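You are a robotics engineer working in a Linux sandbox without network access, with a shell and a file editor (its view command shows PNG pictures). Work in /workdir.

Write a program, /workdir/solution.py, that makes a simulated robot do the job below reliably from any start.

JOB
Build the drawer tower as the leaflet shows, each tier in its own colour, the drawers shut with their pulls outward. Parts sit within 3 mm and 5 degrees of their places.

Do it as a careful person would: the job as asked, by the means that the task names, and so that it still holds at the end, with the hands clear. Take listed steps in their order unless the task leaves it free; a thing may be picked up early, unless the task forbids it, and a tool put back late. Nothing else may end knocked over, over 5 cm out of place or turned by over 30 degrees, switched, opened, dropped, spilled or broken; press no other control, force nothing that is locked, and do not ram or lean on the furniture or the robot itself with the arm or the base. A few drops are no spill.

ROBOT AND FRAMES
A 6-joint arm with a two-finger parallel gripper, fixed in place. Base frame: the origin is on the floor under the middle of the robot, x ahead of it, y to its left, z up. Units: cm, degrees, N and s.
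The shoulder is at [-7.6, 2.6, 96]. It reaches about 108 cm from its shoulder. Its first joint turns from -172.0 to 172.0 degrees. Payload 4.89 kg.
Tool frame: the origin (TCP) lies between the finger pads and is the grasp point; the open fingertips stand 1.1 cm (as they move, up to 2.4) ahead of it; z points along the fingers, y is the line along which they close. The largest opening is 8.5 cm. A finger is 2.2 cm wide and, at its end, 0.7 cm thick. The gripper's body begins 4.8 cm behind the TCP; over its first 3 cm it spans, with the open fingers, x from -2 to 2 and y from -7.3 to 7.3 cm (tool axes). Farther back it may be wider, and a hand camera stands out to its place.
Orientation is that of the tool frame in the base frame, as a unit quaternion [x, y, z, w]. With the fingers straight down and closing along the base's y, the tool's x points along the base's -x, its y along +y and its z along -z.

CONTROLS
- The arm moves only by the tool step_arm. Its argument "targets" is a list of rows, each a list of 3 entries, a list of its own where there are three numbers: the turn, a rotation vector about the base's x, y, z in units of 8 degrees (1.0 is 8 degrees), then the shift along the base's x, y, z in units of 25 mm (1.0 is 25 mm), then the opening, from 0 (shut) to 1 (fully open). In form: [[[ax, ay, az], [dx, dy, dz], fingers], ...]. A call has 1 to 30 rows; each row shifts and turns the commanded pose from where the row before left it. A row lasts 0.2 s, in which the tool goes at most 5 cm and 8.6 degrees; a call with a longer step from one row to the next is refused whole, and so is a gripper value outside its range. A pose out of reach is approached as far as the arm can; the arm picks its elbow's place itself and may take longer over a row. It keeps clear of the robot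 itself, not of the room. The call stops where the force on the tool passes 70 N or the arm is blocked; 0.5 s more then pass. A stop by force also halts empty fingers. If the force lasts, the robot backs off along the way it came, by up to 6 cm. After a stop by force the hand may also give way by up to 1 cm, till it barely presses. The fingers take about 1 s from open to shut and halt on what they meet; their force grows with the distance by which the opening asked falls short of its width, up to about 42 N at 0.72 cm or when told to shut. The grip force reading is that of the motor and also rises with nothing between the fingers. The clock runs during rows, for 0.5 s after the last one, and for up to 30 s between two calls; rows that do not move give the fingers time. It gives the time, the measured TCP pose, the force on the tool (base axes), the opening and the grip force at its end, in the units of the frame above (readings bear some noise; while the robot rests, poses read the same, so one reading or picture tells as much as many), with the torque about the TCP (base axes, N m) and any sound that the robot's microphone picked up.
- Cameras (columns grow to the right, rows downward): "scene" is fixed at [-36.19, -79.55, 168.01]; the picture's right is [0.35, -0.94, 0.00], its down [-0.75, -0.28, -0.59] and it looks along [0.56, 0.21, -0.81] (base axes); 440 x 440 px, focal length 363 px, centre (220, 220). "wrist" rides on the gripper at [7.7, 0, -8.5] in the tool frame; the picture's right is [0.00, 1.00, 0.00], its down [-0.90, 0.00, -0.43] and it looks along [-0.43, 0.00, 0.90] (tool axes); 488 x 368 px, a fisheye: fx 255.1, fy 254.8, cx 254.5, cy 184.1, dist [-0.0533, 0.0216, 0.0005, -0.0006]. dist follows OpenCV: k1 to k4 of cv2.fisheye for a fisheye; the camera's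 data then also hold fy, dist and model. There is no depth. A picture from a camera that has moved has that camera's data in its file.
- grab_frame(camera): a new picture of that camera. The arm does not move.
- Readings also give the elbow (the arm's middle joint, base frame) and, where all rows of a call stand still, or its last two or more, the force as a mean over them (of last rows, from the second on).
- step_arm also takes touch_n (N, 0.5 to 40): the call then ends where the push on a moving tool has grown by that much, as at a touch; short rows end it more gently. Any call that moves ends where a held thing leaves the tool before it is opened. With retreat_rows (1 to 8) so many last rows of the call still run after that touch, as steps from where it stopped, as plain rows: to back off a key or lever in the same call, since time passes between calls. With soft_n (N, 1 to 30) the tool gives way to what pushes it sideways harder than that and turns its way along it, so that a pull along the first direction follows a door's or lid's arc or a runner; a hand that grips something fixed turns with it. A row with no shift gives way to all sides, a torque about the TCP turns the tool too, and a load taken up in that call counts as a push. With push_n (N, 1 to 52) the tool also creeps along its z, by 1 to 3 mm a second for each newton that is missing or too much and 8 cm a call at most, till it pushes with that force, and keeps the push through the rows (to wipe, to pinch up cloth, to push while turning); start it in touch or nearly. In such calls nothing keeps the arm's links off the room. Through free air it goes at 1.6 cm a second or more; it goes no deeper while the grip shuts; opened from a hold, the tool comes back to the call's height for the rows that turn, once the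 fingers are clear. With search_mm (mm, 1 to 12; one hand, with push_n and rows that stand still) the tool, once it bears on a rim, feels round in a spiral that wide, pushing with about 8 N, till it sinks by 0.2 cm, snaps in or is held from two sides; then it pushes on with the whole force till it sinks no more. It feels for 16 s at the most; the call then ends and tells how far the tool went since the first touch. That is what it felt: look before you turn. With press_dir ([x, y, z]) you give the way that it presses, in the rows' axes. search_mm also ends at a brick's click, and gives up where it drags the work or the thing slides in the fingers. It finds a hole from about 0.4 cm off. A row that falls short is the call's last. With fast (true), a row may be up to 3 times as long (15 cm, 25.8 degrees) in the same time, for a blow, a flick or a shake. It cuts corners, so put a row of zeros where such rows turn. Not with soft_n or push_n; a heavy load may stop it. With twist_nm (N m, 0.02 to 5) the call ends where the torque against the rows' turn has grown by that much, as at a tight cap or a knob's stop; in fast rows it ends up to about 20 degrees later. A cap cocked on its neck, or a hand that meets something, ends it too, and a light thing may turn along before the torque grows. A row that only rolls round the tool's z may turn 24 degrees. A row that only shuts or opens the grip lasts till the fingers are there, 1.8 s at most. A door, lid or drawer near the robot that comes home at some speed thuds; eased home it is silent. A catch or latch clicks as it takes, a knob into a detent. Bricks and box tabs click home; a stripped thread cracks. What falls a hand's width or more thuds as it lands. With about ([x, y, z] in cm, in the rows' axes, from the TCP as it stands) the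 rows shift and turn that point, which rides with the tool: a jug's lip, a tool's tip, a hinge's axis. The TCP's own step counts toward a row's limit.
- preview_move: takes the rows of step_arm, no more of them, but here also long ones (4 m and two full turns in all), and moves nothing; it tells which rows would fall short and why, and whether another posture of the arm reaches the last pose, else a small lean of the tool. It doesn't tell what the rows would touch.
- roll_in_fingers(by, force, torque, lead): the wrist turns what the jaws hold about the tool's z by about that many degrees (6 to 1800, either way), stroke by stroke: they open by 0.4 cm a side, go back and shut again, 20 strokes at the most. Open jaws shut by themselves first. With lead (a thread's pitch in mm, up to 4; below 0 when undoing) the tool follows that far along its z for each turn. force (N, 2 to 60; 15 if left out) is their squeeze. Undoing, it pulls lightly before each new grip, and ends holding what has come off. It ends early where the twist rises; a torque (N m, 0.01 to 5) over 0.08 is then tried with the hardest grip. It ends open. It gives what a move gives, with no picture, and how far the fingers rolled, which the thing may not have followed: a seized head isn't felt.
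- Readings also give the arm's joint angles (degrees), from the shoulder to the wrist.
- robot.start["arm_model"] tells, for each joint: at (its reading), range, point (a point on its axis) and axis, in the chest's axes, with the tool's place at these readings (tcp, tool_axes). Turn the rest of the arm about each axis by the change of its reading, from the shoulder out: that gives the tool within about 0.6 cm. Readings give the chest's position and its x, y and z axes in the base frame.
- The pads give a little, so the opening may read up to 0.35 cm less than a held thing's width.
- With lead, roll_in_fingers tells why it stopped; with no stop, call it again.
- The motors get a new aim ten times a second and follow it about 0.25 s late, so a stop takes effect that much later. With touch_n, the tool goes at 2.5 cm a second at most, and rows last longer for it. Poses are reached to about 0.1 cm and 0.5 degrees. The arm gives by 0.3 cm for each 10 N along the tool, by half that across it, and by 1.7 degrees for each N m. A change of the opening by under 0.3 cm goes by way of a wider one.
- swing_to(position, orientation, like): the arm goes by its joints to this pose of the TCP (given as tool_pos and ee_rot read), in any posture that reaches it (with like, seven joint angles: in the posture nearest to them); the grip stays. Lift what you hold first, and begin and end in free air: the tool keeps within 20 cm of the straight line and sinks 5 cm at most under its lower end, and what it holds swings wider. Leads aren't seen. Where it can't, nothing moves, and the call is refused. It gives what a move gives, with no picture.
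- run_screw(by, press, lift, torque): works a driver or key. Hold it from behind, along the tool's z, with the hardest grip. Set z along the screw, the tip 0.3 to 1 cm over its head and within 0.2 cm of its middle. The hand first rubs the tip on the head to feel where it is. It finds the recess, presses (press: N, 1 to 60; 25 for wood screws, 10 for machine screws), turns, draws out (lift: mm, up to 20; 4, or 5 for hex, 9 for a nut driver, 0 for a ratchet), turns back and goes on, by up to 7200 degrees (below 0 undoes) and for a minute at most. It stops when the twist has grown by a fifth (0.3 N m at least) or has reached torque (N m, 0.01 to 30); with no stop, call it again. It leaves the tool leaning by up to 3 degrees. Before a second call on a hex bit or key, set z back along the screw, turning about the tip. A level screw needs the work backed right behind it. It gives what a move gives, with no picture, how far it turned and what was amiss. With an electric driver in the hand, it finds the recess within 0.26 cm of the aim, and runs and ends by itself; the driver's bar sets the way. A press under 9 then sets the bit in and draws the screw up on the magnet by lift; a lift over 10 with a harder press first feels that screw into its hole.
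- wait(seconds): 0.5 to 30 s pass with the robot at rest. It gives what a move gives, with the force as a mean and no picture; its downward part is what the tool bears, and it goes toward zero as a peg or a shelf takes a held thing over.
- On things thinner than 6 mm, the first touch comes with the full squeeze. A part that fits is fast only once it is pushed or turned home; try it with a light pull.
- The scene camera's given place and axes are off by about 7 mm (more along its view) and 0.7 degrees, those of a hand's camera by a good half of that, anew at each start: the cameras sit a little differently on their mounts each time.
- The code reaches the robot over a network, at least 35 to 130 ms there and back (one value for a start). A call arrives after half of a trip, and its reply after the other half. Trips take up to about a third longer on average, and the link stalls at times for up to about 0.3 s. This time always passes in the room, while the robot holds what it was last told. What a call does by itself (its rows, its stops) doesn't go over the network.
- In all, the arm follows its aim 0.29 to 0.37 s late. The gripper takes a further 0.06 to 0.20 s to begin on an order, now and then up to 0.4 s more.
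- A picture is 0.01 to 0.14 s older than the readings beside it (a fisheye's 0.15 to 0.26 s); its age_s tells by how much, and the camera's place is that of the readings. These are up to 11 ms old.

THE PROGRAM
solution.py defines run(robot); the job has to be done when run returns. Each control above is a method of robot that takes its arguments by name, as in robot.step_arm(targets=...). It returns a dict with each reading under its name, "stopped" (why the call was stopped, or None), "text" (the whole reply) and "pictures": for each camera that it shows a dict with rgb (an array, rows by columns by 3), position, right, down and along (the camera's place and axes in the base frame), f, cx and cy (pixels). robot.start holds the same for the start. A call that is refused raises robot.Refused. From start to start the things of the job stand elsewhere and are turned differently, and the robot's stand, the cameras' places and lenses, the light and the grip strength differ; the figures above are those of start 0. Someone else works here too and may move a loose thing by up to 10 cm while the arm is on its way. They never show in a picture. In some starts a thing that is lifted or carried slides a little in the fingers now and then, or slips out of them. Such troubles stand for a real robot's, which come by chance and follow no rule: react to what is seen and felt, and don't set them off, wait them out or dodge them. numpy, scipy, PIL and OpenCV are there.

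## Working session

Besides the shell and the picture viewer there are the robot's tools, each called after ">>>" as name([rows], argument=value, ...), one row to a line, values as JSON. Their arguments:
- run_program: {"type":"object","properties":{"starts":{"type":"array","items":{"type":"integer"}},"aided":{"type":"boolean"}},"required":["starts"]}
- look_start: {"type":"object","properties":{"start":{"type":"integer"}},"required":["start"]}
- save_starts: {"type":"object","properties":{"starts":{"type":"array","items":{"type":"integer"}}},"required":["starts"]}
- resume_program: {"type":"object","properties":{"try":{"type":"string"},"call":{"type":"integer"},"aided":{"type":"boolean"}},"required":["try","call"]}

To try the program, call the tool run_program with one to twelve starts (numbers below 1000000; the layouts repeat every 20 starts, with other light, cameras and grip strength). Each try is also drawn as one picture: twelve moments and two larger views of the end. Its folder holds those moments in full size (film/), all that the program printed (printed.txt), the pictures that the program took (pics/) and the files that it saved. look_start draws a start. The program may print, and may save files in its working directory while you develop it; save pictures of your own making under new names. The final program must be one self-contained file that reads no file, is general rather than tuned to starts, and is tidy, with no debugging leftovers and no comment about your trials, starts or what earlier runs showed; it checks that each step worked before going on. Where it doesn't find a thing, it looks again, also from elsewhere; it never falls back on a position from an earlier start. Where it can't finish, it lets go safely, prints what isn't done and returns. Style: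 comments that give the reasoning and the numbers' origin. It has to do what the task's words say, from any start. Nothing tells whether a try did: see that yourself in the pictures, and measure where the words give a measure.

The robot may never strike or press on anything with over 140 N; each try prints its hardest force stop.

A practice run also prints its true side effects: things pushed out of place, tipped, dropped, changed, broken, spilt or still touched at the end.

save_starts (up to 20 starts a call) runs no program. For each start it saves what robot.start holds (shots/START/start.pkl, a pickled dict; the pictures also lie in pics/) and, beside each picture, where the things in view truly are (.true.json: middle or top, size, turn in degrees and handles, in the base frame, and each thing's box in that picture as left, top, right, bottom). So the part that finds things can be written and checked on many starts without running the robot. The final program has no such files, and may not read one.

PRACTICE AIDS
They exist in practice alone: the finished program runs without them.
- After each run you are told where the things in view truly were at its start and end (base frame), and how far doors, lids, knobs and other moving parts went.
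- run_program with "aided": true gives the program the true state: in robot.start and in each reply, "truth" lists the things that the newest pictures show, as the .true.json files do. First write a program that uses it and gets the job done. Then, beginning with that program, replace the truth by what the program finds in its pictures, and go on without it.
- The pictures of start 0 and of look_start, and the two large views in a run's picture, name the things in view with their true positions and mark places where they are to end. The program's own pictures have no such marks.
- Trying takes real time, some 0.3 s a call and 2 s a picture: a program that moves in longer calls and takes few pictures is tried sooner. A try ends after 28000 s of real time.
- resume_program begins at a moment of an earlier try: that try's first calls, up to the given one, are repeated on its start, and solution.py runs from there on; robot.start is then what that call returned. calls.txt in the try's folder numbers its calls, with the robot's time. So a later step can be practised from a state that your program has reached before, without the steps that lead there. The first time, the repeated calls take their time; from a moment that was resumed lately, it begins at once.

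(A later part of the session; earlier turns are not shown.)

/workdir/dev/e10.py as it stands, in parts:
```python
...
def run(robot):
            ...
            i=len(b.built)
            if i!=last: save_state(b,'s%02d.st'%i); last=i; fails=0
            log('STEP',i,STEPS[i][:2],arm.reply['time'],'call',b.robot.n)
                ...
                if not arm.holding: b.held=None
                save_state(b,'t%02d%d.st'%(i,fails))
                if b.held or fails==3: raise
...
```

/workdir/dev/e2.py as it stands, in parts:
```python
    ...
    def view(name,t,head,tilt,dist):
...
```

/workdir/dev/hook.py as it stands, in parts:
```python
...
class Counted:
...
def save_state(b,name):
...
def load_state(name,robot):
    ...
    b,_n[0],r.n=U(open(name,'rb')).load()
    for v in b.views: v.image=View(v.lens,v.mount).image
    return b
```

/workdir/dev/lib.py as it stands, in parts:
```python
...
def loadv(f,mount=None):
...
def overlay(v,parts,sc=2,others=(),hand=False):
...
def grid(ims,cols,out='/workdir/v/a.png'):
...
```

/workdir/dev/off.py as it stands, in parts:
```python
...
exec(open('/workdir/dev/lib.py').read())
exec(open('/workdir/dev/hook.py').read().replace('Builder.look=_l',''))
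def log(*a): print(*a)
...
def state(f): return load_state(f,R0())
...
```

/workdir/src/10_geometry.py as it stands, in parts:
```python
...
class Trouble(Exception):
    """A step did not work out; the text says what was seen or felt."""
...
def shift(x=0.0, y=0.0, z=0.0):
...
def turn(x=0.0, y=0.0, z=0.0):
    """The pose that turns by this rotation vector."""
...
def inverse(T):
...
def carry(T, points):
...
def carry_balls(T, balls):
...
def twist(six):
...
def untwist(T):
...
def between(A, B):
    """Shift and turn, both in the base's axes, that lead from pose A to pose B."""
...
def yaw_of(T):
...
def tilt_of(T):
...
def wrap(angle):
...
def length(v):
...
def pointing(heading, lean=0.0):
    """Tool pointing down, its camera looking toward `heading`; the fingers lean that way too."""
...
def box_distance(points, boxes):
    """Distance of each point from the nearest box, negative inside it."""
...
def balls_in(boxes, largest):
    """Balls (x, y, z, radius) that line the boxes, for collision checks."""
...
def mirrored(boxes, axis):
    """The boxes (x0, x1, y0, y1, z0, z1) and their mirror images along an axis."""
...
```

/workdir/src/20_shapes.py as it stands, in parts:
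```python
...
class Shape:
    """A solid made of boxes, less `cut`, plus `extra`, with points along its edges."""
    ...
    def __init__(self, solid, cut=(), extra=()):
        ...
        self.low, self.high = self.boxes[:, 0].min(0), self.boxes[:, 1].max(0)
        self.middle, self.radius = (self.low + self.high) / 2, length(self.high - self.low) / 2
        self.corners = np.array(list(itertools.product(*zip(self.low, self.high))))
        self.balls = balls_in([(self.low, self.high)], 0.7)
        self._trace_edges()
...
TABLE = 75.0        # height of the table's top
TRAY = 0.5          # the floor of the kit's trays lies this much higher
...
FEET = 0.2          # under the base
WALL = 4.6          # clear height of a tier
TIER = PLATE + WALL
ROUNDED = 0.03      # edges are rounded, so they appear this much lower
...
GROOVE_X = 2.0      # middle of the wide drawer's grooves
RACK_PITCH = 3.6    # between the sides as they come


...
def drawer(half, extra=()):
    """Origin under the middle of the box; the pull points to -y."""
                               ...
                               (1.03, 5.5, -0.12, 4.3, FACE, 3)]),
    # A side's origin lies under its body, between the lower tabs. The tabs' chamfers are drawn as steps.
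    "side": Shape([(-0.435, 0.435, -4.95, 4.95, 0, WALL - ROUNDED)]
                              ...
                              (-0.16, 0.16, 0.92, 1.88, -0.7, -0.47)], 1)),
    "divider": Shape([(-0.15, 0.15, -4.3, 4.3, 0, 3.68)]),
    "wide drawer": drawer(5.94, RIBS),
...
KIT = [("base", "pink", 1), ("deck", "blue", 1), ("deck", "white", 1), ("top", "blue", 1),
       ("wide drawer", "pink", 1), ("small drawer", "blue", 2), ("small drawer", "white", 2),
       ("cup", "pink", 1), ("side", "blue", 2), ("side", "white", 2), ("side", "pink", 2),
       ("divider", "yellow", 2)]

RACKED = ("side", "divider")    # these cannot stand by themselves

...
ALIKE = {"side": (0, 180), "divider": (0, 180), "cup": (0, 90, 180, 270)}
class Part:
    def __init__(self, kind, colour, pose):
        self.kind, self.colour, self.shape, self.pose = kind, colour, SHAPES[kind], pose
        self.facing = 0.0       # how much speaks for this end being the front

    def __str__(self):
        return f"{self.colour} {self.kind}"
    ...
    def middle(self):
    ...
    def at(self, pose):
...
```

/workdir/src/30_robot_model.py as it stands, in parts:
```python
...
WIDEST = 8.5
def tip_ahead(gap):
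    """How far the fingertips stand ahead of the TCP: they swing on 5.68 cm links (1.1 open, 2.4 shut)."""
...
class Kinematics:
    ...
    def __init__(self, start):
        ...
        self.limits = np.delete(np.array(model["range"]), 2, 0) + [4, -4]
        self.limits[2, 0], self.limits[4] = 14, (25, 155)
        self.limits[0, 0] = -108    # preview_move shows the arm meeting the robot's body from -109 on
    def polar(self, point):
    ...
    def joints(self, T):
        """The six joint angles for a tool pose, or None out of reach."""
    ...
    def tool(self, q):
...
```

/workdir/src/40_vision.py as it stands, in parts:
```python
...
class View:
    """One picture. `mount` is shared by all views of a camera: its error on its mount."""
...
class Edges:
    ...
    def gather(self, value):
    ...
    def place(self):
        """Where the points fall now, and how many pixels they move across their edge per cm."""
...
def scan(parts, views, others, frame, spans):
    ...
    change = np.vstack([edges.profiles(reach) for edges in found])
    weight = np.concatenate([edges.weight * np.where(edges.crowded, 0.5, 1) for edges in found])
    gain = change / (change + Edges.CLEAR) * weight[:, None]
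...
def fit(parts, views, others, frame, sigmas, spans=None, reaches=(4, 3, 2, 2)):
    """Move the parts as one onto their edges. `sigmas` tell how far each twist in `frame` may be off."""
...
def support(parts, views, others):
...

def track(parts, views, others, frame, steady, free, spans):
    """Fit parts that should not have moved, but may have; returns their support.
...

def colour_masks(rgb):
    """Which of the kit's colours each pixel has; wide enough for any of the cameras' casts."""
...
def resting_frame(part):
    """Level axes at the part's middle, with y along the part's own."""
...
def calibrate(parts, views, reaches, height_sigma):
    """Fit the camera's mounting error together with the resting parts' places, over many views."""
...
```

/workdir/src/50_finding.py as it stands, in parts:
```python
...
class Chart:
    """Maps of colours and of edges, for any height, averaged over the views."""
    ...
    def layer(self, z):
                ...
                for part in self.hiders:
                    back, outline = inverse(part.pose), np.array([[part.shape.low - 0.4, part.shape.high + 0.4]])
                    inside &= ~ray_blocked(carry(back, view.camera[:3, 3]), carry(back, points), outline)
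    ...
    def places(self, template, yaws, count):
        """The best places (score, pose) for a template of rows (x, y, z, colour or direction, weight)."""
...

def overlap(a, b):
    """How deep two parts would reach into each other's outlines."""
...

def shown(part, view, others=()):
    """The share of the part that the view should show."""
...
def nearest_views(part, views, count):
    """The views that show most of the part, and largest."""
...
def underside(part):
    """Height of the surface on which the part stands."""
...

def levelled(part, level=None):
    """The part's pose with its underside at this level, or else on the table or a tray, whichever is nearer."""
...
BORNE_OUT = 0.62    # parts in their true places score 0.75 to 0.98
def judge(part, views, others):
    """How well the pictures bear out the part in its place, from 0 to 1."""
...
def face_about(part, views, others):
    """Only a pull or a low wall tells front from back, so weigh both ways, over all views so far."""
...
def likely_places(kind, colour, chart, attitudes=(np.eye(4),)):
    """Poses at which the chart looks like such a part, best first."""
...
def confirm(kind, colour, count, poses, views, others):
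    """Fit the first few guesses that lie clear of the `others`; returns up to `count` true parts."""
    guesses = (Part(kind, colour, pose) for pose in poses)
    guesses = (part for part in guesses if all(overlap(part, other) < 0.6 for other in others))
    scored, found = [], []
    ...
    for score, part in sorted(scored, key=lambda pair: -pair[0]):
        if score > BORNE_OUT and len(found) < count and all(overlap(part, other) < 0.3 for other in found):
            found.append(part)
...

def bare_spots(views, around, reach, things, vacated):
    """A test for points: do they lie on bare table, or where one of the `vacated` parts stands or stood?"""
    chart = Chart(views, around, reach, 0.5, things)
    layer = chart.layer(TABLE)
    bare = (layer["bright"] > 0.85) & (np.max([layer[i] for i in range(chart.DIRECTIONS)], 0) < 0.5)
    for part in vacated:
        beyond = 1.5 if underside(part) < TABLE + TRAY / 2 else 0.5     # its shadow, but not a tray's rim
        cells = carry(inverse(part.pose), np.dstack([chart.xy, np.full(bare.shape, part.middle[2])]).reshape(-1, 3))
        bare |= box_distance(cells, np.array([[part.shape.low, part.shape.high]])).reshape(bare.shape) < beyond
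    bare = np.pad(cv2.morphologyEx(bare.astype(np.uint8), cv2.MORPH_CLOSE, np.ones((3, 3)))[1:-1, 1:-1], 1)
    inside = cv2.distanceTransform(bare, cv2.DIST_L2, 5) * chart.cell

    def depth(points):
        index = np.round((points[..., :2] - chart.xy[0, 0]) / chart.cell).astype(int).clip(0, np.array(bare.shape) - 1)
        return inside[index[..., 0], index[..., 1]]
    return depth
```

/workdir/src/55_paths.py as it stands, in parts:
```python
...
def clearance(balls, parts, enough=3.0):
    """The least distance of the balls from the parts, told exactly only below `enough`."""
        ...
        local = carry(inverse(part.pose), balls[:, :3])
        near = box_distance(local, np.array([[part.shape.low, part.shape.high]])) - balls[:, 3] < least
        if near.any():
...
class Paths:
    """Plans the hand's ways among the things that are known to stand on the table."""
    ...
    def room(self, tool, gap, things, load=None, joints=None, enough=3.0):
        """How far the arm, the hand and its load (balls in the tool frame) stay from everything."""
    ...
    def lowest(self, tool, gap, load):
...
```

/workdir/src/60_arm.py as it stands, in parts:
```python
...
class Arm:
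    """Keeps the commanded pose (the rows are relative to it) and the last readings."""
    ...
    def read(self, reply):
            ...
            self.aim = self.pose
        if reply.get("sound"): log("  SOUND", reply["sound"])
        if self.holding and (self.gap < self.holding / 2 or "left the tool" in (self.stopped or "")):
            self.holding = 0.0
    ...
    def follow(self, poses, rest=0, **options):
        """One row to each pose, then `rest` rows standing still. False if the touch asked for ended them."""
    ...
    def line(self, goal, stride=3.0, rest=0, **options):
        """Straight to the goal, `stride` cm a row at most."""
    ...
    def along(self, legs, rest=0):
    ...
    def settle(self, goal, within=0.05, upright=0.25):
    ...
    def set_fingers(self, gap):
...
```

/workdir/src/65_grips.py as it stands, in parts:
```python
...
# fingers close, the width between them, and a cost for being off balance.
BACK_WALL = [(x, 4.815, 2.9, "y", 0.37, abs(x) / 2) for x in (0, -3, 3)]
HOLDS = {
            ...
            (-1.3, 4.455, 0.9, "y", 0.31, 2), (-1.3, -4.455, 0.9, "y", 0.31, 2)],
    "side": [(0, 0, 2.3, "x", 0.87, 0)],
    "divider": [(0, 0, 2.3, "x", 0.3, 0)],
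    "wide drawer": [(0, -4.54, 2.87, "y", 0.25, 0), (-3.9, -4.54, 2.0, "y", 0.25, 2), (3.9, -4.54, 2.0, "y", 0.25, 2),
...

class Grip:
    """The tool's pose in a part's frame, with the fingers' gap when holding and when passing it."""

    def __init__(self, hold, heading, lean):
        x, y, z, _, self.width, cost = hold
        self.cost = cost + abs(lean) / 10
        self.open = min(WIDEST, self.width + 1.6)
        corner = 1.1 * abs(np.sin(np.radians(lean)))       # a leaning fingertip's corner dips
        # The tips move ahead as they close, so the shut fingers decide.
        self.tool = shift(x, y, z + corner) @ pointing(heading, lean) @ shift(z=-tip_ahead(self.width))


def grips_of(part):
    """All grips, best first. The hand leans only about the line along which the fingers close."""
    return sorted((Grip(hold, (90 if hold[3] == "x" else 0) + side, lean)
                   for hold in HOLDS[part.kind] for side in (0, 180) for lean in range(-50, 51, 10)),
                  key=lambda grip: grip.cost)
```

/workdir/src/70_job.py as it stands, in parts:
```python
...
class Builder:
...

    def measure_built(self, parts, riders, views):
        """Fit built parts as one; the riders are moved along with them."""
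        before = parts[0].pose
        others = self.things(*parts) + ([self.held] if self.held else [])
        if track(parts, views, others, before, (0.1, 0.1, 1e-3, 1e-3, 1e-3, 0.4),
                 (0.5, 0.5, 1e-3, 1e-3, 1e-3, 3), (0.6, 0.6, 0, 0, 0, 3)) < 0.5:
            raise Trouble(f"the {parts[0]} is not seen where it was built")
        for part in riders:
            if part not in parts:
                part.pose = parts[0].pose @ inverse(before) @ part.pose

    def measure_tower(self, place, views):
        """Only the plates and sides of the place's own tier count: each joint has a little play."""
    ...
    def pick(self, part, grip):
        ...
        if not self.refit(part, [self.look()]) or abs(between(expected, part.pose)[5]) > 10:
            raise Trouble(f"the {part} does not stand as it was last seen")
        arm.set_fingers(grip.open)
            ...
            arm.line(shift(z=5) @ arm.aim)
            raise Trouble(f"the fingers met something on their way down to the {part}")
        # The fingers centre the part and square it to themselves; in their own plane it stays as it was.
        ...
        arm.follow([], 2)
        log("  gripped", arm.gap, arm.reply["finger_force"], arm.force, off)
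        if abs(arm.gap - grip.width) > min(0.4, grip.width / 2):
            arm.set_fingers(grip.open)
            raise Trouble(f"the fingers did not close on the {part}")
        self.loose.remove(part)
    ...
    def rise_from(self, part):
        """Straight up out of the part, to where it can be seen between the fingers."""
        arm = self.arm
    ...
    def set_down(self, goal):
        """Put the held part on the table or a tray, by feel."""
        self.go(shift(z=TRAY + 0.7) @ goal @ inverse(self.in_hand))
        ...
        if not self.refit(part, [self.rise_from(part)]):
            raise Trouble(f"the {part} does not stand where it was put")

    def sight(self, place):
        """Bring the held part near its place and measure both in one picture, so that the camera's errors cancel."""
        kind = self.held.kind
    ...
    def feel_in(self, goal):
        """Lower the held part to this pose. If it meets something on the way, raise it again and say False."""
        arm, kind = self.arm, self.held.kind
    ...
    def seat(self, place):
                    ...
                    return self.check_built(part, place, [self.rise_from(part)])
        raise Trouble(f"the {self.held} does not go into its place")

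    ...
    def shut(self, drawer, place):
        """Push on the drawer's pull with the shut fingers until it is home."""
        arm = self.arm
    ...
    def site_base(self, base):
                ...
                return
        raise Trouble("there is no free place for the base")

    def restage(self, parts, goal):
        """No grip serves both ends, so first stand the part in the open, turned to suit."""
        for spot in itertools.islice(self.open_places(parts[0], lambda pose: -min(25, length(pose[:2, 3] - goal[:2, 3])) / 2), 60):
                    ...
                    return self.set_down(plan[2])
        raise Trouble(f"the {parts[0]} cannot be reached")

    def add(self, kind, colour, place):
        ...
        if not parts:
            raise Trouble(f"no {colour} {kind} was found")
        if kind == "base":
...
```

```bash
cd /workdir && sed -i 's/"divider": Shape(\[(-0.15, 0.15, -4.3, 4.3, 0, 3.68)\])/"divider": Shape([(-0.14, 0.14, -4.3, 4.3, 0, 3.68)])/' src/20_shapes.py && python - <<'E'
s=open('src/40_vision.py').read()
s=s.replace('''def colour_masks(rgb):''','''def track_held(part, view, others, frame):
    """Fit a part in the fingers; `frame` has the tool's axes and lies between the pads. Returns its support.

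    There it can slide down and pivot, and once it has slid, a plate held by its back wall can droop.
    """
    before, droop = part.pose, 8 * (part.kind in ("base", "deck"))
    score = track([part], [view], others, frame, (0.07, 0.08, 0.03, 0.4, 0.2, 0.4),
                  (0.5, 0.08, 0.5, 1, 5, 1), (0.6, 0, 0.8, 0, 6, 0))
    if score > 0.72:
        return score
    best, down = score + 0.08, np.sign(carry(inverse(frame), part.middle)[1])
    for slide, pivot, tilt in itertools.product((0.2, 1.0, 1.8), (0, -8, 8, -16, 16), {0, droop}):
        there = shift(z=-slide) @ frame @ turn(tilt * down, pivot)
        trial = part.at(there @ inverse(frame) @ before)
        fit([trial], [view], others, there, (0.3, 0.1 + tilt / 40, 0.5, 1 + tilt / 2, 5, 1), (0.3, 0, 0.5, tilt / 2, 5, 0))
        found = support([trial], [view], others)
        if found > best:
            best, score, part.pose = found, found, trial.pose
    return score


def colour_masks(rgb):''')
open('src/40_vision.py','w').write(s)
E
cat > dev/t26.py <<'E'
exec(open('/workdir/dev/off.py').read())
def log(*a): pass
rng=np.random.default_rng(0); res=collections.defaultdict(list); t0=time.time()
rows=pickle.load(open('st/held2.pk','rb')); amp=float(sys.argv[1])
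for f,pose,w,s in rows[int(sys.argv[2])::2]:
    d=pickle.load(open(f,'rb')); ps=[Part(*p) for p in d[4]]; p=ps.pop()
    if d[2]<.1 or 'start12' not in f and 'start1/' not in f and 'start14' not in f: continue
    v=loadv(f); frame=v.tool@shift(z=tip_ahead(w)-1)
    if 'start14' in f: p.pose=pose
    fit([p],[v],ps,frame,(0.07,0.08,0.03,0.4,0.2,0.4),reaches=(3,2,2)); true=p.pose
    sl,pv=amp*rng.uniform(.3,1.6),amp*rng.normal()*5
    p.pose=inverse(shift(z=-sl)@frame@turn(0,pv)@inverse(frame))@true
    sc=track_held(p,v,ps,frame)
    e=untwist(inverse(true)@p.pose); ef=untwist(inverse(frame)@p.pose@inverse(true)@frame)
    bad=np.abs(e[:2]).max()>.13 or abs(e[2])>.25 or np.abs(e[3:]).max()>1.5
    res[p.kind].append(bad)
    if bad: print(f[5:],p,round(sl,1),round(pv),'sc %.2f true %.2f'%(sc,support([p.at(true)],[v],ps)),e)
print({k:(int(sum(v)),len(v)) for k,v in res.items()},time.time()-t0)
E
python dev/t26.py 0 0 & python dev/t26.py 1 1 > /tmp/o1; wait; cat /tmp/o1
```

```text
024_start12/v079.pk blue small drawer 0.0 0 sc 0.81 true 0.58 [-0.02  0.17 -0.06  0.86  0.   -0.21]
024_start12/v089.pk pink cup 0.0 0 sc 0.84 true 0.77 [-0.03  0.08  0.01  2.22  0.26  0.09]
{'base': (0, 5), 'side': (0, 26), 'wide drawer': (0, 7), 'divider': (0, 11), 'deck': (0, 12), 'top': (0, 3), 'small drawer': (1, 9), 'cup': (1, 1)} 13.649425506591797
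022_start12/v030.pk yellow divider 1.1 5 sc 0.77 true 0.88 [-0.02  0.38  0.8   6.    0.07  0.25]
022_start12/v034.pk yellow divider 1.0 -6 sc 0.88 true 0.88 [-0.01 -0.14  0.48 -4.13  0.04  0.11]
022_start12/v038.pk white deck 1.4 0 sc 0.73 true 0.93 [ 0.03  0.01  0.51  0.08 -4.63  0.07]
022_start12/v042.pk white side 1.4 -1 sc 0.78 true 0.65 [-0.01  0.    0.29  0.81  0.08  0.05]
022_start12/v050.pk blue deck 1.4 -2 sc 0.76 true 0.92 [ 0.03  0.03  0.43  0.25 -3.58  0.13]
022_start12/v066.pk white small drawer 1.1 0 sc 0.44 true 0.46 [-0.02 -0.25  0.64  4.4  -0.06  0.12]
023_start12/v031.pk yellow divider 1.0 2 sc 0.90 true 0.88 [-0.01  0.1   0.04  1.53  0.1   0.15]
023_start12/v035.pk yellow divider 0.9 -1 sc 0.76 true 0.91 [-0.    0.03  0.59  0.74 -0.14  0.03]
023_start12/v047.pk white side 1.1 4 sc 0.74 true 0.71 [-0.03 -0.06  0.27  0.01  0.31  0.06]
023_start14/v032.pk yellow divider 0.9 3 sc 0.76 true 0.90 [-0.    0.21  0.51  4.41 -0.14  0.11]
023_start14/v036.pk yellow divider 0.6 -3 sc 0.85 true 0.90 [-0.01 -0.17  0.6  -3.3  -0.13  0.01]
024_start12/v030.pk yellow divider 0.9 -3 sc 0.84 true 0.84 [ 0.   -0.03  0.28 -0.44 -0.12 -0.01]
024_start12/v034.pk yellow divider 0.9 3 sc 0.91 true 0.86 [-0.01 -0.13  0.4  -4.08  0.08  0.08]
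024_start12/v042.pk white side 1.5 5 sc 0.69 true 0.81 [ 0.02 -0.08 -0.01 -2.75 -0.19 -0.06]
024_start12/v066.pk white small drawer 1.5 8 sc 0.74 true 0.56 [-0.    0.3  -0.01  2.45 -0.01 -0.23]
024_start12/v090.pk pink cup 0.6 -5 sc 0.85 true 0.72 [ 0.02  0.08 -0.17 -2.46 -0.13 -0.  ]
024_start14/v030.pk yellow divider 1.2 1 sc 0.91 true 0.86 [ 0.01 -0.32 -0.55 -7.1   0.3  -0.49]
024_start14/v034.pk yellow divider 1.3 1 sc 0.92 true 0.90 [  0.01  -0.57  -0.49 -14.42   0.01  -0.19]
024_start14/v042.pk white side 1.4 4 sc 0.76 true 0.55 [ 0.03 -0.06  0.48  0.4  -0.47 -0.12]
024_start14/v066.pk white small drawer 1.1 -3 sc 0.61 true 0.58 [  0.01  -0.74  -2.26 -22.09  -0.13  -0.16]
025_start1/v022.pk pink side 1.4 0 sc 0.78 true 0.82 [-0.   -0.18  0.09 -1.34 -0.16  0.15]
025_start1/v032.pk yellow divider 1.4 2 sc 0.76 true 0.83 [ 0.06 -0.13  1.06  2.01  0.04 -0.27]
{'side': (5, 26), 'wide drawer': (0, 8), 'divider': (11, 11), 'deck': (2, 12), 'top': (0, 3), 'small drawer': (3, 10), 'base': (0, 1), 'cup': (1, 1)} 29.160700798034668
```

```bash
cd /workdir && cat > dev/t24.py <<'E'
exec(open('/workdir/dev/off.py').read())
keep={k[0]:k for k in pickle.load(open('st/held2.pk','rb'))}; ims=[]
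for n in sys.argv[1:]:
    f='runs/'+n+'.pk'; d=pickle.load(open(f,'rb')); v=loadv(f); ps=[Part(*p) for p in d[4]]; p=ps.pop(); p.pose=keep[f][1]
    v.name=n
    for q in ([],[p]): ims.append(overlay(v,q,6,ps)[90*6:240*6,228*6:282*6])
grid(ims,6)
E
python dev/t24.py 024_start14/v042 023_start14/v018 024_start12/v054
```

```text
(no output)
```

View /workdir/v/a.png

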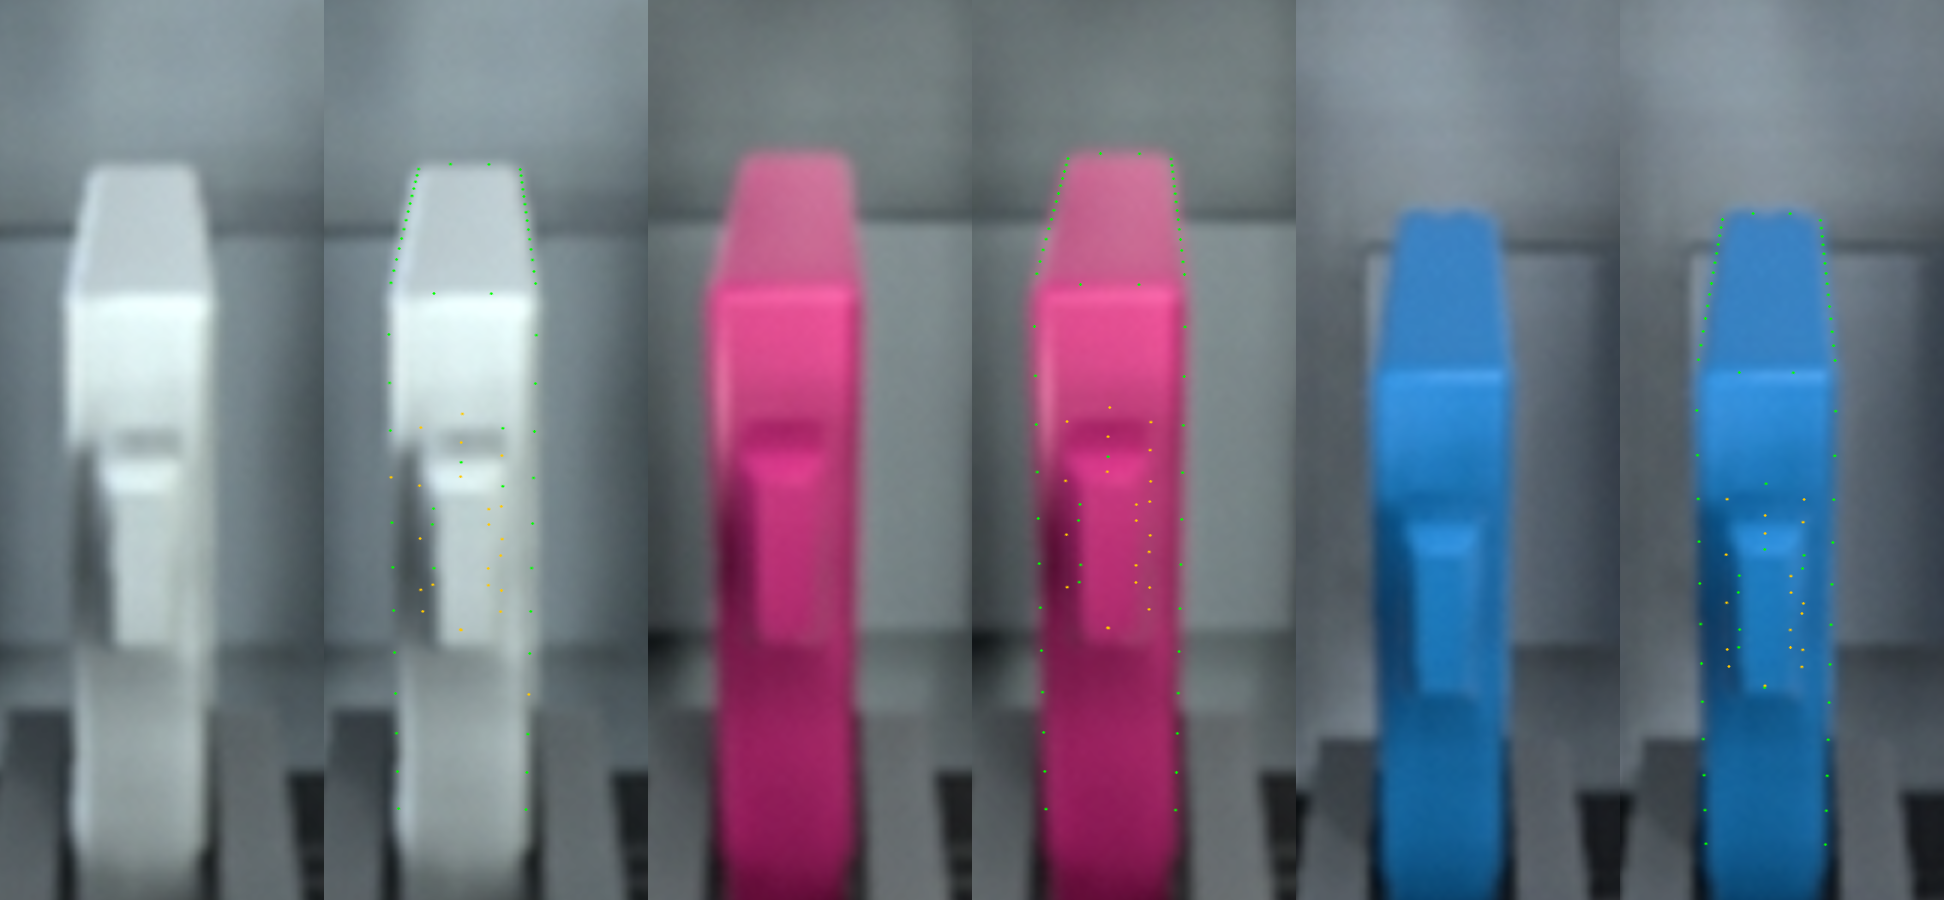

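```bash
cd /workdir && python - <<'E'
s=open('src/20_shapes.py').read()
a=s.index("    # A side's origin lies"); b=s.index('    "divider": Shape')
s=s[:a]+'''    # A side's origin lies under its body, between the lower tabs. The tabs are chamfered, so they look slimmer.
    "side": Shape([(-0.435, 0.435, -4.95, 4.95, 0, WALL - ROUNDED)]
                  + mirrored([(-0.18, 0.18, 3.02, 4.06, WALL - ROUNDED, WALL + 0.68), (-0.2, 0.2, 0.85, 1.95, -0.7, 0)], 1)),
'''+s[b:]
open('src/20_shapes.py','w').write(s)
s=open('src/40_vision.py').read()
a=s.index("def track_held"); b=s.index('def colour_masks')
s=s[:a]+'''def track_held(part, view, others, pads):
    """Fit a part in the fingers; `pads` is the tool's pose moved to their middle. Returns its support.

    It can only slide down, pivot if it is held off balance and, if it is a plate that has slid, droop.
    """
    frame = pads.copy()
    frame[:3, 2] = part.pose[:3, 2]
    frame[:3, 0] = np.cross(frame[:3, 1], frame[:3, 2])
    frame[:3, 1] = np.cross(frame[:3, 2], frame[:3, 0])
    frame[:3, :3] /= np.linalg.norm(frame[:3, :3], axis=0)
    lever = carry(inverse(frame), part.middle)
    swing, droop = 2.5 * lever[0], -5 * np.sign(lever[1]) * (part.kind in ("base", "deck"))
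    steady = part.at(part.pose)
    fit([steady], [view], others, frame, (0.07, 0.08, 0.03, 0.4, 0.2, 0.4), reaches=(3, 2, 2))
    trials = [(support([steady], [view], others), steady)]
    for slide, pivot in itertools.product((0.2, 0.8, 1.4, 2.0), (0, 1, 2) if abs(swing) > 2 else (0,)):
        there = frame @ shift(z=-slide) @ turn(droop * (slide > 1), pivot * swing)
        trial = part.at(there @ inverse(frame) @ part.pose)
        loose = 0.6 + abs(droop) * (slide > 1), 1 + abs(swing) / 2
        fit([trial], [view], others, there, (0.06 + abs(swing) / 50, 0.08 + loose[0] / 30, 0.4, *loose, 0.5),
            (abs(swing) / 40, 0, 0.35, loose[0] - 0.6, loose[1], 0))
        trials.append((support([trial], [view], others), trial))
    best = max(trials[1:], key=lambda pair: pair[0])
    change = untwist(inverse(frame) @ best[1].pose @ inverse(steady.pose) @ frame)
    moved = (np.abs(change) > (0.15, 0.15, 0.15, 1.2, 1.0, 1.2)).any() and best[0] > trials[0][0] + 0.04
    log("  held", view.id, part, round(trials[0][0], 2), round(best[0], 2), "MOVED" if moved else "", change)
    score, fitted = best if moved else trials[0]
    part.pose = fitted.pose
    return score


'''+s[b:]
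s=s.replace("weight = np.concatenate([edges.weight * np.where(edges.crowded, 0.5, 1) for edges in found])","weight = np.concatenate([edges.weight * np.where(edges.crowded, 0.5, 1) * edges.gather(lambda p: p.shape.rarity)\n                             for edges in found])")
open('src/40_vision.py','w').write(s)
s=open('dev/t26.py').read()
s=s.replace("sl,pv=amp*rng.uniform(.3,1.6),amp*rng.normal()*5","lv=carry(inverse(frame),p.middle)[0]; sl,pv=amp*rng.uniform(.2,1.6),amp*(rng.normal()*1-lv*rng.uniform(0,3))")
s=s.replace("ef=untwist","ef=0 and untwist")
open('dev/t26.py','w').write(s)
E
python dev/t26.py 0 0 & python dev/t26.py 1 1 > /tmp/o1; wait; cat /tmp/o1
```

```text
023_start14/v023.pk pink side 0.0 0 sc 0.54 true 0.45 [ 0.01 -0.12 -0.55 -1.47  0.11 -0.1 ]
{'base': (0, 5), 'side': (1, 26), 'wide drawer': (0, 7), 'divider': (0, 11), 'deck': (0, 12), 'top': (0, 3), 'small drawer': (0, 9), 'cup': (0, 1)} 14.26285719871521
022_start12/v030.pk yellow divider 1.5 -1 sc 0.91 true 0.88 [-0.02 -0.03 -0.32 -0.67  0.35 -0.03]
022_start12/v034.pk yellow divider 1.4 0 sc 0.89 true 0.88 [-0.   -0.01 -0.46 -0.25  0.12 -0.  ]
024_start12/v030.pk yellow divider 0.3 1 sc 0.85 true 0.84 [-0.01  0.03  0.26  0.58 -0.02  0.12]
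024_start12/v080.pk blue small drawer 1.4 6 sc 0.44 true 0.60 [-0.    0.4   0.15  3.23  0.11 -0.  ]
024_start14/v018.pk pink side 0.3 0 sc 0.65 true 0.67 [ 0.01 -0.05  0.26 -0.13 -0.1   0.01]
024_start14/v030.pk yellow divider 1.4 0 sc 0.87 true 0.86 [ 0.    0.02 -0.43  0.09  0.11 -0.02]
024_start14/v042.pk white side 1.5 0 sc 0.66 true 0.56 [ 0.02 -0.03  0.49 -0.17 -0.32 -0.02]
025_start1/v022.pk pink side 1.0 -2 sc 0.63 true 0.80 [-0.   -0.16  0.17 -2.6  -0.03 -0.  ]
025_start1/v032.pk yellow divider 0.8 2 sc 0.84 true 0.83 [ 0.04  0.1   0.41  2.32 -0.16 -0.24]
{'side': (3, 26), 'wide drawer': (0, 8), 'divider': (5, 11), 'deck': (0, 12), 'top': (0, 3), 'small drawer': (1, 10), 'base': (0, 1), 'cup': (0, 1)} 13.99103569984436
```

```bash
cd /workdir && mkdir -p old && cp -r src old/src_1930 && python - <<'E'
s=open('src/20_shapes.py').read()
s=s.replace("RACK_PITCH = 3.6    # between the sides as they come\n","")
s=s.replace('RACKED = ("side", "divider")    # these cannot stand by themselves','RACKED = {"side": 3.6, "divider": 3.0}      # these cannot stand by themselves and come in racks, so far apart')
s=s.replace("        self.middle, self.radius = (self.low + self.high) / 2, length(self.high - self.low) / 2\n","        self.outline = np.array([[self.low, self.high]])\n        self.middle, self.radius = (self.low + self.high) / 2, length(self.high - self.low) / 2\n")
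s=s.replace("balls_in([(self.low, self.high)], 0.7)","balls_in(self.outline, 0.7)")
s=s.replace("        self.facing = 0.0       # how much speaks for this end being the front\n","        self.facing = 0.0       # how much speaks for this end being the front\n        self.place = None       # in the tower's frame, once it is built in\n")
open('src/20_shapes.py','w').write(s)

s=open('src/55_paths.py').read()
s=s.replace("np.array([[part.shape.low, part.shape.high]])","part.shape.outline")
open('src/55_paths.py','w').write(s)

s=open('src/50_finding.py').read()
s=s.replace("np.array([[part.shape.low - 0.4, part.shape.high + 0.4]])","part.shape.outline + [[-0.4], [0.4]]")
a=s.index("def overlap"); b=s.index("def shown")
s=s[:a]+'''def clash(a, b, slack):
    """Would the two parts reach into each other's outlines by more than `slack`, or be one and the same?"""
    return length(a.middle - b.middle) < 1.5 or any(
        (box_distance(carry(inverse(q.pose) @ p.pose, p.shape.balls[:, :3]), q.shape.outline) - p.shape.balls[:, 3]).min() < -slack
        for p, q in ((a, b), (b, a)))


'''+s[b:]
s=s.replace("if all(overlap(part, other) < 0.6 for other in others))","if not any(clash(part, other, 0.6) for other in others))")
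s=s.replace("and all(overlap(part, other) < 0.3 for other in found):","and not any(clash(part, other, 0.3) for other in found + others):")
a=s.index("def bare_spots")
s=s[:a]+'''def bare_spots(views, around, reach, things, vacated):
    """A measure for points: how far inside the bare table they lie, or inside a `vacated` part's place."""
    chart = Chart(views, around, reach, 0.5, things)
    layer, size = chart.layer(TABLE), chart.xy.shape[:2]

    def distance(part):
        cells = np.dstack([chart.xy, np.full(size, part.middle[2])]).reshape(-1, 3)
        return box_distance(carry(inverse(part.pose), cells), part.shape.outline).reshape(size)

    shaded = np.min([distance(part) for part in things], 0) < 4       # shadows have edges too
    plain = np.max([layer[i] for i in range(chart.DIRECTIONS)], 0) < 0.5
    bare = np.where(shaded, layer["bright"] > 0.7, (layer["bright"] > 0.85) & plain)
    for part in vacated:
        on_table = underside(part) < TABLE + TRAY / 2       # on a tray, its rim may be hidden right behind the part
        bare |= distance(part) < (np.where(layer["seen"] > 0, 1.5, 3) if on_table else 0.5)
    bare = np.pad(cv2.morphologyEx(bare.astype(np.uint8), cv2.MORPH_CLOSE, np.ones((2, 2)))[1:-1, 1:-1], 1)
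    inside = cv2.distanceTransform(bare, cv2.DIST_L2, 5) * chart.cell

    def depth(points):
        index = np.round((points[..., :2] - chart.xy[0, 0]) / chart.cell).astype(int).clip(0, np.array(size) - 1)
        return inside[index[..., 0], index[..., 1]]
    return depth


'''
open('src/50_finding.py','w').write(s)

s=open('src/30_robot_model.py').read()
s=s.replace("self.limits[2, 0], self.limits[4] = 14, (25, 155)","self.limits[2, 0], self.limits[4] = 10, (25, 155)")
open('src/30_robot_model.py','w').write(s)

s=open('src/65_grips.py').read()
s=s.replace('BACK_WALL = [(x, 4.815, 2.9, "y"','BACK_WALL = [(x, 4.815, 1.9, "y"')
s=s.replace('"side": [(0, 0, 2.3, "x", 0.87, 0)],','"side": [(0, y, 1.8, "x", 0.87, abs(y) / 2) for y in (0, -2.5, 2.5)],')
s=s.replace('"divider": [(0, 0, 2.3, "x", 0.3, 0)],','"divider": [(0, y, 2.25, "x", 0.3, abs(y)) for y in (0, -2, 2)],')
a=s.index("class Grip")
s=s[:a]+'''class Grip:
    """The tool's pose in a part's frame, with the fingers' gap when holding and when passing it.

    The hand leans only about the line along which the fingers close. Where that does not reach a far side,
    the fingers come askew by `tip` and so tip the side, as far as its tabs' play in the rack allows.
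    """

    def __init__(self, hold, heading, lean, tip):
        x, y, z, _, self.width, cost = hold
        self.cost = cost + abs(lean) / 10 + abs(tip) / 2
        self.open = min(WIDEST, self.width + 1.6 + abs(tip) / 8)
        corner = 1.1 * abs(np.sin(np.radians(lean)))       # a leaning fingertip's corner dips
        # The tips move ahead as they close, so the shut fingers decide.
        self.tool = shift(x, y, z + corner) @ pointing(heading, lean) @ shift(z=-tip_ahead(self.width))
        self.taking = turn(y=tip) @ self.tool


@functools.cache
def grips_for(kind):
    """All grips, best first."""
    tips = range(-12, 13, 4) if kind == "side" else [0]
    return sorted((Grip(hold, (90 if hold[3] == "x" else 0) + side, lean, tip)
                   for hold in HOLDS[kind] for side in (0, 180) for lean in range(-50, 51, 10) for tip in tips),
                  key=lambda grip: grip.cost)


'''
open('src/65_grips.py','w').write(s)

s=open('src/60_arm.py').read()
s=s.replace("""        if reply.get("sound"): log("  SOUND", reply["sound"])\n""","""        log("  SOUND", reply["sound"]) if reply.get("sound") else None\n""")
open('src/60_arm.py','w').write(s)
E
rm src/70_job.py
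cat > src/05_log.py <<'E'
def log(*a):
    print(*a, file=open("log.txt", "a"))


E
cat > src/70_surveyor.py <<'E'
# ---------------------------------------------------------------------------
# Getting about and keeping track of the parts.
# ---------------------------------------------------------------------------

class Surveyor:
    def __init__(self, robot):
        self.robot, self.arm = robot, Arm(robot)
        self.kinematics, self.paths = self.arm.kinematics, Paths(self.arm.kinematics)
        self.leaflet, self.loose, self.built = None, [], []
        self.held = self.in_hand = self.grip = None
        self.slid = False       # the held part has moved in the fingers
        self.vacated = []       # where parts stood before
        self.survey, self.surveyed, self.sweeps = [], [], 0

    def things(self, *but):
        return [part for part in [self.leaflet, *self.loose, *self.built] if part is not None and part not in but]

    @property
    def tower(self):
        return self.built[0].pose @ shift(z=-FEET)

    @property
    def ahead(self):
        """The bearing of the leaflet; the kit is laid out to both sides of it."""
        return self.kinematics.polar(self.leaflet.middle)[1]

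    def load(self):
        return None if self.held is None else carry_balls(self.in_hand, self.held.shape.balls)

    def way_to(self, goal):
        return self.paths.legs(self.arm.pose, self.arm.joints, goal, self.arm.gap, self.things(), self.load())

    def go(self, goal, legs=None):
        arm = self.arm
        legs = legs or self.way_to(goal)
        if legs is None:
            raise Trouble("there is no clear way for the arm")
        if length(between(arm.aim, arm.pose)[:3]) > 0.6:
            arm.aim = arm.pose
        # Down among the parts, one may stand where it is not known, so the last stretch is felt for.
        guarded = len(legs) > 1 and self.paths.lowest(goal, arm.gap, self.load()) < self.paths.CRUISE
        arm.along(legs[:-1] if guarded else legs, rest=0 if guarded else 2)
        if guarded and not arm.line(goal, 0.5, rest=1, touch_n=8):
            raise Trouble("the hand met something on its way")

    def look(self):
        if self.held is not None:
            self.held.pose = self.arm.pose @ self.in_hand
        return self.arm.look()

    def look_at(self, spot, distance, turns, lean=0):
        """A picture of the spot, from the first of these headings (from straight out) that can be had."""
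        bearing = self.kinematics.polar(spot)[1]
        for more, heading in itertools.product((0, 15, -15, 30, -30, 45), turns):
            # The picture is clear of the fingers round a ray that is 11 degrees off the tool's z.
            camera = shift(*spot) @ pointing(bearing + heading, lean + more) @ turn(y=-11) @ shift(z=-distance)
            goal = camera @ turn(y=11) @ shift(-7.7, 0, 8.5)
            if self.paths.room(goal, self.arm.gap if self.held else WIDEST, self.things(), self.load()) > 1.5:
                legs = self.way_to(goal)
                if legs:
                    self.go(goal, legs)
                    if not self.held and self.arm.opening < WIDEST:
                        self.arm.set_fingers(WIDEST)
                    return [self.look()]
        return []

    def face_tower(self, height, aside=0):
        """A picture of the tower's front at this height."""
        spot = carry(self.tower, [0, -3, height])
        heading = wrap(yaw_of(self.tower) + 90 - self.kinematics.polar(spot)[1]) + aside
        views = self.look_at(spot, 31 if self.held else 26, [heading, 0.5 * heading, 0], 30)
        if not views:
            raise Trouble("the tower's front cannot be looked at")
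        return views

    # --- Finding ---

    def sweep(self):
        """Pictures along two arcs round the hub, each time from other places."""
        views, stagger = [], (0, 7, -5)[self.sweeps % 3]
        self.sweeps += 1
        for radius, height, lean, bearings in ((52, 103, 0, (30, 8, -14, -36)), (74, 97, 12, (-36, -14, 8, 30))):
            for bearing in np.add(bearings, self.ahead + stagger):
                # The first joint may not get that far, and the tower may stand in the way.
                for up, less in itertools.product((0, 6), (0, 4, 8, 12)):
                    goal = shift(*self.kinematics.spot(radius, bearing + less, height + up)) @ pointing(bearing, lean)
                    legs = self.way_to(goal) if self.paths.room(goal, WIDEST, self.things(), self.load()) > 2 else None
                    if legs:
                        self.go(goal, legs)
                        views.append(self.look())
                        break
        return views

    def whole_chart(self, views, cell):
        return Chart(views, [self.kinematics.spot(r, self.ahead + b, 0) for r in (35, 110) for b in range(-55, 50, 5)], 2, cell)

    def missing(self, kind, colour, count):
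        return count - sum((part.kind, part.colour) == (kind, colour) for part in [*self.things(), self.held] if part)

    def lacking(self):
        return [(kind, colour) for kind, colour, count in KIT if self.missing(kind, colour, count)]

    def rack_slots(self, kind):
        """The slots in which such parts stand or stood, and the next ones."""
        known = [part.pose for part in self.loose + self.vacated if part.kind == kind and in_rack(part)]
        slots = []
        for step, pose in itertools.product((0, 1, -1, 2, -2), known):
            slot = pose @ shift(step * RACKED[kind])
            if all(length((slot - other)[:3, 3]) > 1.5 for other in slots):
                slots.append(slot)
        return slots

    def find_missing(self, chart, kit=KIT):
        for kind, colour, count in kit:
            while self.missing(kind, colour, count):
                # Racked parts hide each other and look like a tray's rim, so the first one found gives the rack.
                poses = (kind in RACKED and self.rack_slots(kind)) or likely_places(kind, colour, chart)
                found = confirm(kind, colour, 1 if kind in RACKED else self.missing(kind, colour, count),
                                poses, chart.views, self.things())
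                self.loose += found
                if not found or kind not in RACKED:
                    break

    def calibrate_camera(self, views):
        """Seeing the same parts from all sides shows how the camera really sits on the hand."""
        calibrate(self.loose, views, (6, 5, 4, 3, 2), 2)
        target = min(self.loose, key=lambda part: abs(self.kinematics.polar(part.middle)[0] - 60))
        close = [view for distance, heading, lean in ((22, 0, 15), (27, -110, 0), (20, -60, -10), (20, 60, -10), (27, 110, 0))
                 for view in self.look_at(target.middle, distance, [heading, 0.7 * heading], lean)]
        calibrate(self.loose, views + close, (5, 4, 3, 2), 2)
        # The camera's height shows least well. But most of these parts lie on a tray, which ties it down.
        rise = TABLE + TRAY - np.median([underside(part) for part in self.loose if part.kind != "base"])
        self.arm.mount[:3, 3] += rise * views[0].given[2, :3]
        for part in self.loose:
            part.pose = levelled(part.at(shift(z=rise) @ part.pose))
        calibrate(self.loose, views + close, (5, 4, 3, 2, 2), 1e-3)
        self.arm.agree_with_camera(views + close)
        log("mount", untwist(self.arm.mount), rise, self.arm.offset)
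        return close

    def review(self, views):
        """Forget the loose parts that these fresh views should show but do not; returns them."""
        gone = []
        for part in self.loose:
            showing = [view for view in views if shown(part, view, self.things(part)) > 0.6
                       and length(part.middle - view.camera[:3, 3]) < 40]
            if showing and not self.refit(part, nearest_views(part, showing, 2)):
                gone.append(part)
        self.loose = [part for part in self.loose if part not in gone]
        self.vacated += gone
        return gone

    def look_around(self, spot):
        """Take stock anew near this spot; a part may have been moved by up to 10 cm."""
        spot = np.r_[spot[:2], TABLE + 2]
        views = [view for turns in ([-50, -25], [0], [50, 25]) for view in self.look_at(spot, 31, turns)]
        self.review(views)
        self.find_missing(Chart(views, spot, 22, 0.3))
        log("around", spot, len(views), "lacking", self.lacking())
        return views

    def search(self):
        """Look for the missing parts: along the racks from near by, then over the whole table."""
        for kind in RACKED:
            slots = self.rack_slots(kind)
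            if slots and any(lacked == kind for lacked, _ in self.lacking()):
                self.look_around(max((slot[:3, 3] for slot in slots[:6]), key=self.kinematics.polar))
        if self.lacking():
            views = self.sweep()
            self.review(views)
            self.find_missing(self.whole_chart(views, 0.35))
        log("search: lacking", self.lacking())

    def find_leaflet(self):
        """If the arm hides the leaflet from the scene camera, it turns aside."""
        hub, begin = shift(*self.kinematics.hub), self.arm.pose
        for angle in (0, 30, -15):
            if angle:
                self.arm.line(hub @ turn(z=angle) @ inverse(hub) @ begin, rest=2)
            self.leaflet = find_leaflet([self.arm.overview()], self.kinematics.hub)
            if self.leaflet:
                return
        raise Trouble("the leaflet was not found")

    def take_stock(self):
        if self.leaflet is None:
            self.find_leaflet()
        self.arm.unfold(self.ahead)
        views, self.loose = self.sweep(), []
        self.find_missing(self.whole_chart(views, 0.5), KIT[:5])
        if len(self.loose) < 3:
            raise Trouble("too few of the large parts were found to check the camera by")
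        close = self.calibrate_camera(views)
        for part in self.review(close):
            close += self.look_around(part.middle)
        self.survey = views + close
        self.find_missing(self.whole_chart(self.survey, 0.35))
        self.search()
        self.surveyed = [part.at(part.pose) for part in self.things()]

    # --- Measuring ---

    def refit(self, part, views):
        """Measure a resting part anew. False if it is no longer there."""
        trial, others = part.at(part.pose), self.things(part)
        fit([trial], views, others, resting_frame(trial), (0.5, 0.5, 0.02, 1e-3, 1e-3, 3), (0.6, 0.6, 0, 0, 0, 3))
        trial.facing = part.facing
        face_about(trial, views, others)
        score = judge(trial, views, others)
        log("  refit", views[-1].id, part, round(score, 2), round(trial.facing, 1), between(part.pose, trial.pose))
        if score > BORNE_OUT:
            part.pose, part.facing = trial.pose, trial.facing
        return score > BORNE_OUT

    def measure_held(self):
        """Take a picture and see how the part lies in the fingers; returns the picture."""
        view, before = self.look(), self.held.pose
        if track_held(self.held, view, self.things(), self.arm.pose @ shift(z=tip_ahead(self.grip.width) - 1)) < 0.35:
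            raise Trouble(f"the {self.held} is not seen in the fingers")
        self.slid |= abs(between(before, self.held.pose)[2]) > 0.12
        self.in_hand = inverse(self.arm.pose) @ self.held.pose
        return view

    def measure_built(self, parts, riders, views):
        """Fit built parts as one; the riders are moved along with them."""
        before = parts[0].pose
        others = self.things(*parts) + ([self.held] if self.held else [])
        if track(parts, views, others, before, (0.1, 0.1, 1e-3, 1e-3, 1e-3, 0.4),
                 (0.5, 0.5, 1e-3, 1e-3, 1e-3, 3), (0.6, 0.6, 0, 0, 0, 3)) < 0.5:
            for part in parts:
                part.pose = part.pose
            raise Trouble(f"the {parts[0]} is not seen where it was built")
        for part in riders:
            if part not in parts:
                part.pose = parts[0].pose @ inverse(before) @ part.pose

    def measure_tower(self, place, views):
        """Only the plates and sides of the place's own tier count: each joint has a little play."""
        floor = self.tower[2, 3] + FEET + (place[2, 3] - 0.5) // TIER * TIER
        self.measure_built([part for part in self.built if part.kind in ("base", "deck", "top", "side")
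                            and -0.3 < part.pose[2, 3] - floor < TIER + 0.3], self.built, views)

    def datum(self, kind, place, views=None):
        """The tower's frame as the parts show it on which this one is seated."""
        if views:
            self.measure_tower(place, views)
        if kind != "divider":
            return self.tower
        inside = [part for part in self.built if part.kind in ("wide drawer", "divider")]
        if views:
            self.measure_built(inside, [], views)
        return inside[0].pose @ inverse(WIDE_PLACE)


E
python - <<'E'
s=open('/workdir/src/70_surveyor.py').read()
a=s.index("    def measure_built"); b=s.index("    def measure_tower")
s=s[:a]+'''    def measure_built(self, parts, riders, views):
        """Fit built parts as one; the riders are moved along with them."""
        trials = [part.at(part.pose) for part in parts]
        others = self.things(*parts) + ([self.held] if self.held else [])
        if track(trials, views, others) < 0.5:
            raise Trouble(f"the {parts[0]} is not seen where it was built")
        motion = trials[0].pose @ inverse(parts[0].pose)
        for part in {*parts, *riders}:
            part.pose = motion @ part.pose

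'''+s[b:]
open('/workdir/src/70_surveyor.py','w').write(s)
s=open('/workdir/src/40_vision.py').read()
a=s.index("def track(parts"); b=s.index("def track_held")
s=s[:a]+'''def track(parts, views, others):
    """Fit standing parts that should not have moved, but may have been nudged; returns their support.

    A view that shows little of them can be fitted in many ways. So they are held near their known place,
    unless a search finds a clearly other and clearly better one.
    """
    frame = parts[0].pose
    same, moved = ([part.at(part.pose) for part in parts] for _ in range(2))
    fit(same, views, others, frame, (0.1, 0.1, 1e-3, 1e-3, 1e-3, 0.4), reaches=(3, 2, 2))
    fit(moved, views, others, frame, (0.5, 0.5, 1e-3, 1e-3, 1e-3, 3), (0.6, 0.6, 0, 0, 0, 3))
    scores = support(same, views, others), support(moved, views, others)
    change = untwist(inverse(same[0].pose) @ moved[0].pose)
    clear = (np.abs(change) > (0.12, 0.12, 0.2, 1.2, 1.2, 1.2)).any() and scores[1] > scores[0] + 0.06
    log("  track", views[0].id, parts[0], np.round(scores, 2), untwist(inverse(frame) @ same[0].pose)[[0, 1, 5]], "MOVED" if clear else "", change[[0, 1, 5]])
    for part, fitted in zip(parts, moved if clear else same):
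        part.pose = fitted.pose
    return scores[int(clear)]


'''+s[b:]
open('/workdir/src/40_vision.py','w').write(s)
s=open('/workdir/src/50_finding.py').read()
s=s.replace('''def levelled(part''','''def in_rack(part):
    return part.kind in RACKED and tilt_of(part.pose) < 3 and abs(underside(part) - TABLE - TRAY) < 0.2


def levelled(part''')
open('/workdir/src/50_finding.py','w').write(s)
E
cat > src/75_planner.py <<'E'
# ---------------------------------------------------------------------------
# Choosing grips and places.
# ---------------------------------------------------------------------------

class Planner(Surveyor):
    def free_line(self, pose, way, gap, things, margin=0.15):
        """Is there room for the hand at the pose and on the straight way from it?"""
        return all(self.paths.room(shift(*way * share) @ pose, gap, things, enough=margin) >= margin
                   for share in np.linspace(0, 1, int(length(way) / 1.2) + 2))

    def hover_over(self, part, grip):
        """The pose from which the part is looked at last: the fingertips are 3.5 cm above it."""
        grasp = part.pose @ grip.taking
        top = carry(part.pose, part.shape.corners)[:, 2].max()
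        return shift(z=top + 3.5 - carry(grasp, [0, 0, tip_ahead(grip.width)])[2]) @ grasp

    def can_take(self, part, grip, things):
        grasp = part.pose @ grip.taking
        if self.kinematics.joints(grasp) is None:
            return False
        hover = self.hover_over(part, grip)
        return (self.paths.room(hover, max(grip.open, PEEP), things) > 1.0
                and self.free_line(grasp, hover[:3, 3] - grasp[:3, 3], grip.open, things, margin=0.3)
                and self.paths.room(grasp, grip.open, [part]) > 0.1)

    def can_lower(self, part, grip, goal, things):
        return self.free_line(goal @ grip.tool, np.array([0, 0, 7.0]), grip.width + LET_GO, things)

    def left_out(self, grip, goal, things):
        """How far a drawer must still stand out when the hand lets go; None if it would tip out then."""
        for out in (2.8, 3.3, 3.8):
            if self.free_line(goal @ shift(y=-out) @ grip.tool, -8 * goal[:3, 1], grip.width + LET_GO, things, 0.3):
                return out
        return None

    def can_build(self, part, grip, goal, things):
        if part.kind == "small drawer":     # held across its front end, with the camera looking at the tower
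            return (grip.width > 5 and grip.tool[1, 0] < 0 and grip.tool[1, 3] < -2
                    and self.left_out(grip, goal, things) is not None)
        return self.can_lower(part, grip, goal, things)

    def way_round(self, part, grip, goal, can_put, things):
        """The goal, or one alike, at which the part can be put with this grip; None if there is none."""
        ways = [way for way in (goal @ turn(z=yaw) for yaw in ALIKE.get(part.kind, [0]))
                if self.kinematics.joints(way @ grip.tool) is not None and can_put(part, grip, way, things)]
        # The wrist nearest to its middle has the camera on the robot's side.
        return min(ways, key=lambda way: abs(self.kinematics.joints(way @ grip.tool)[5]), default=None)

    def plan(self, parts, goal, can_put, but=()):
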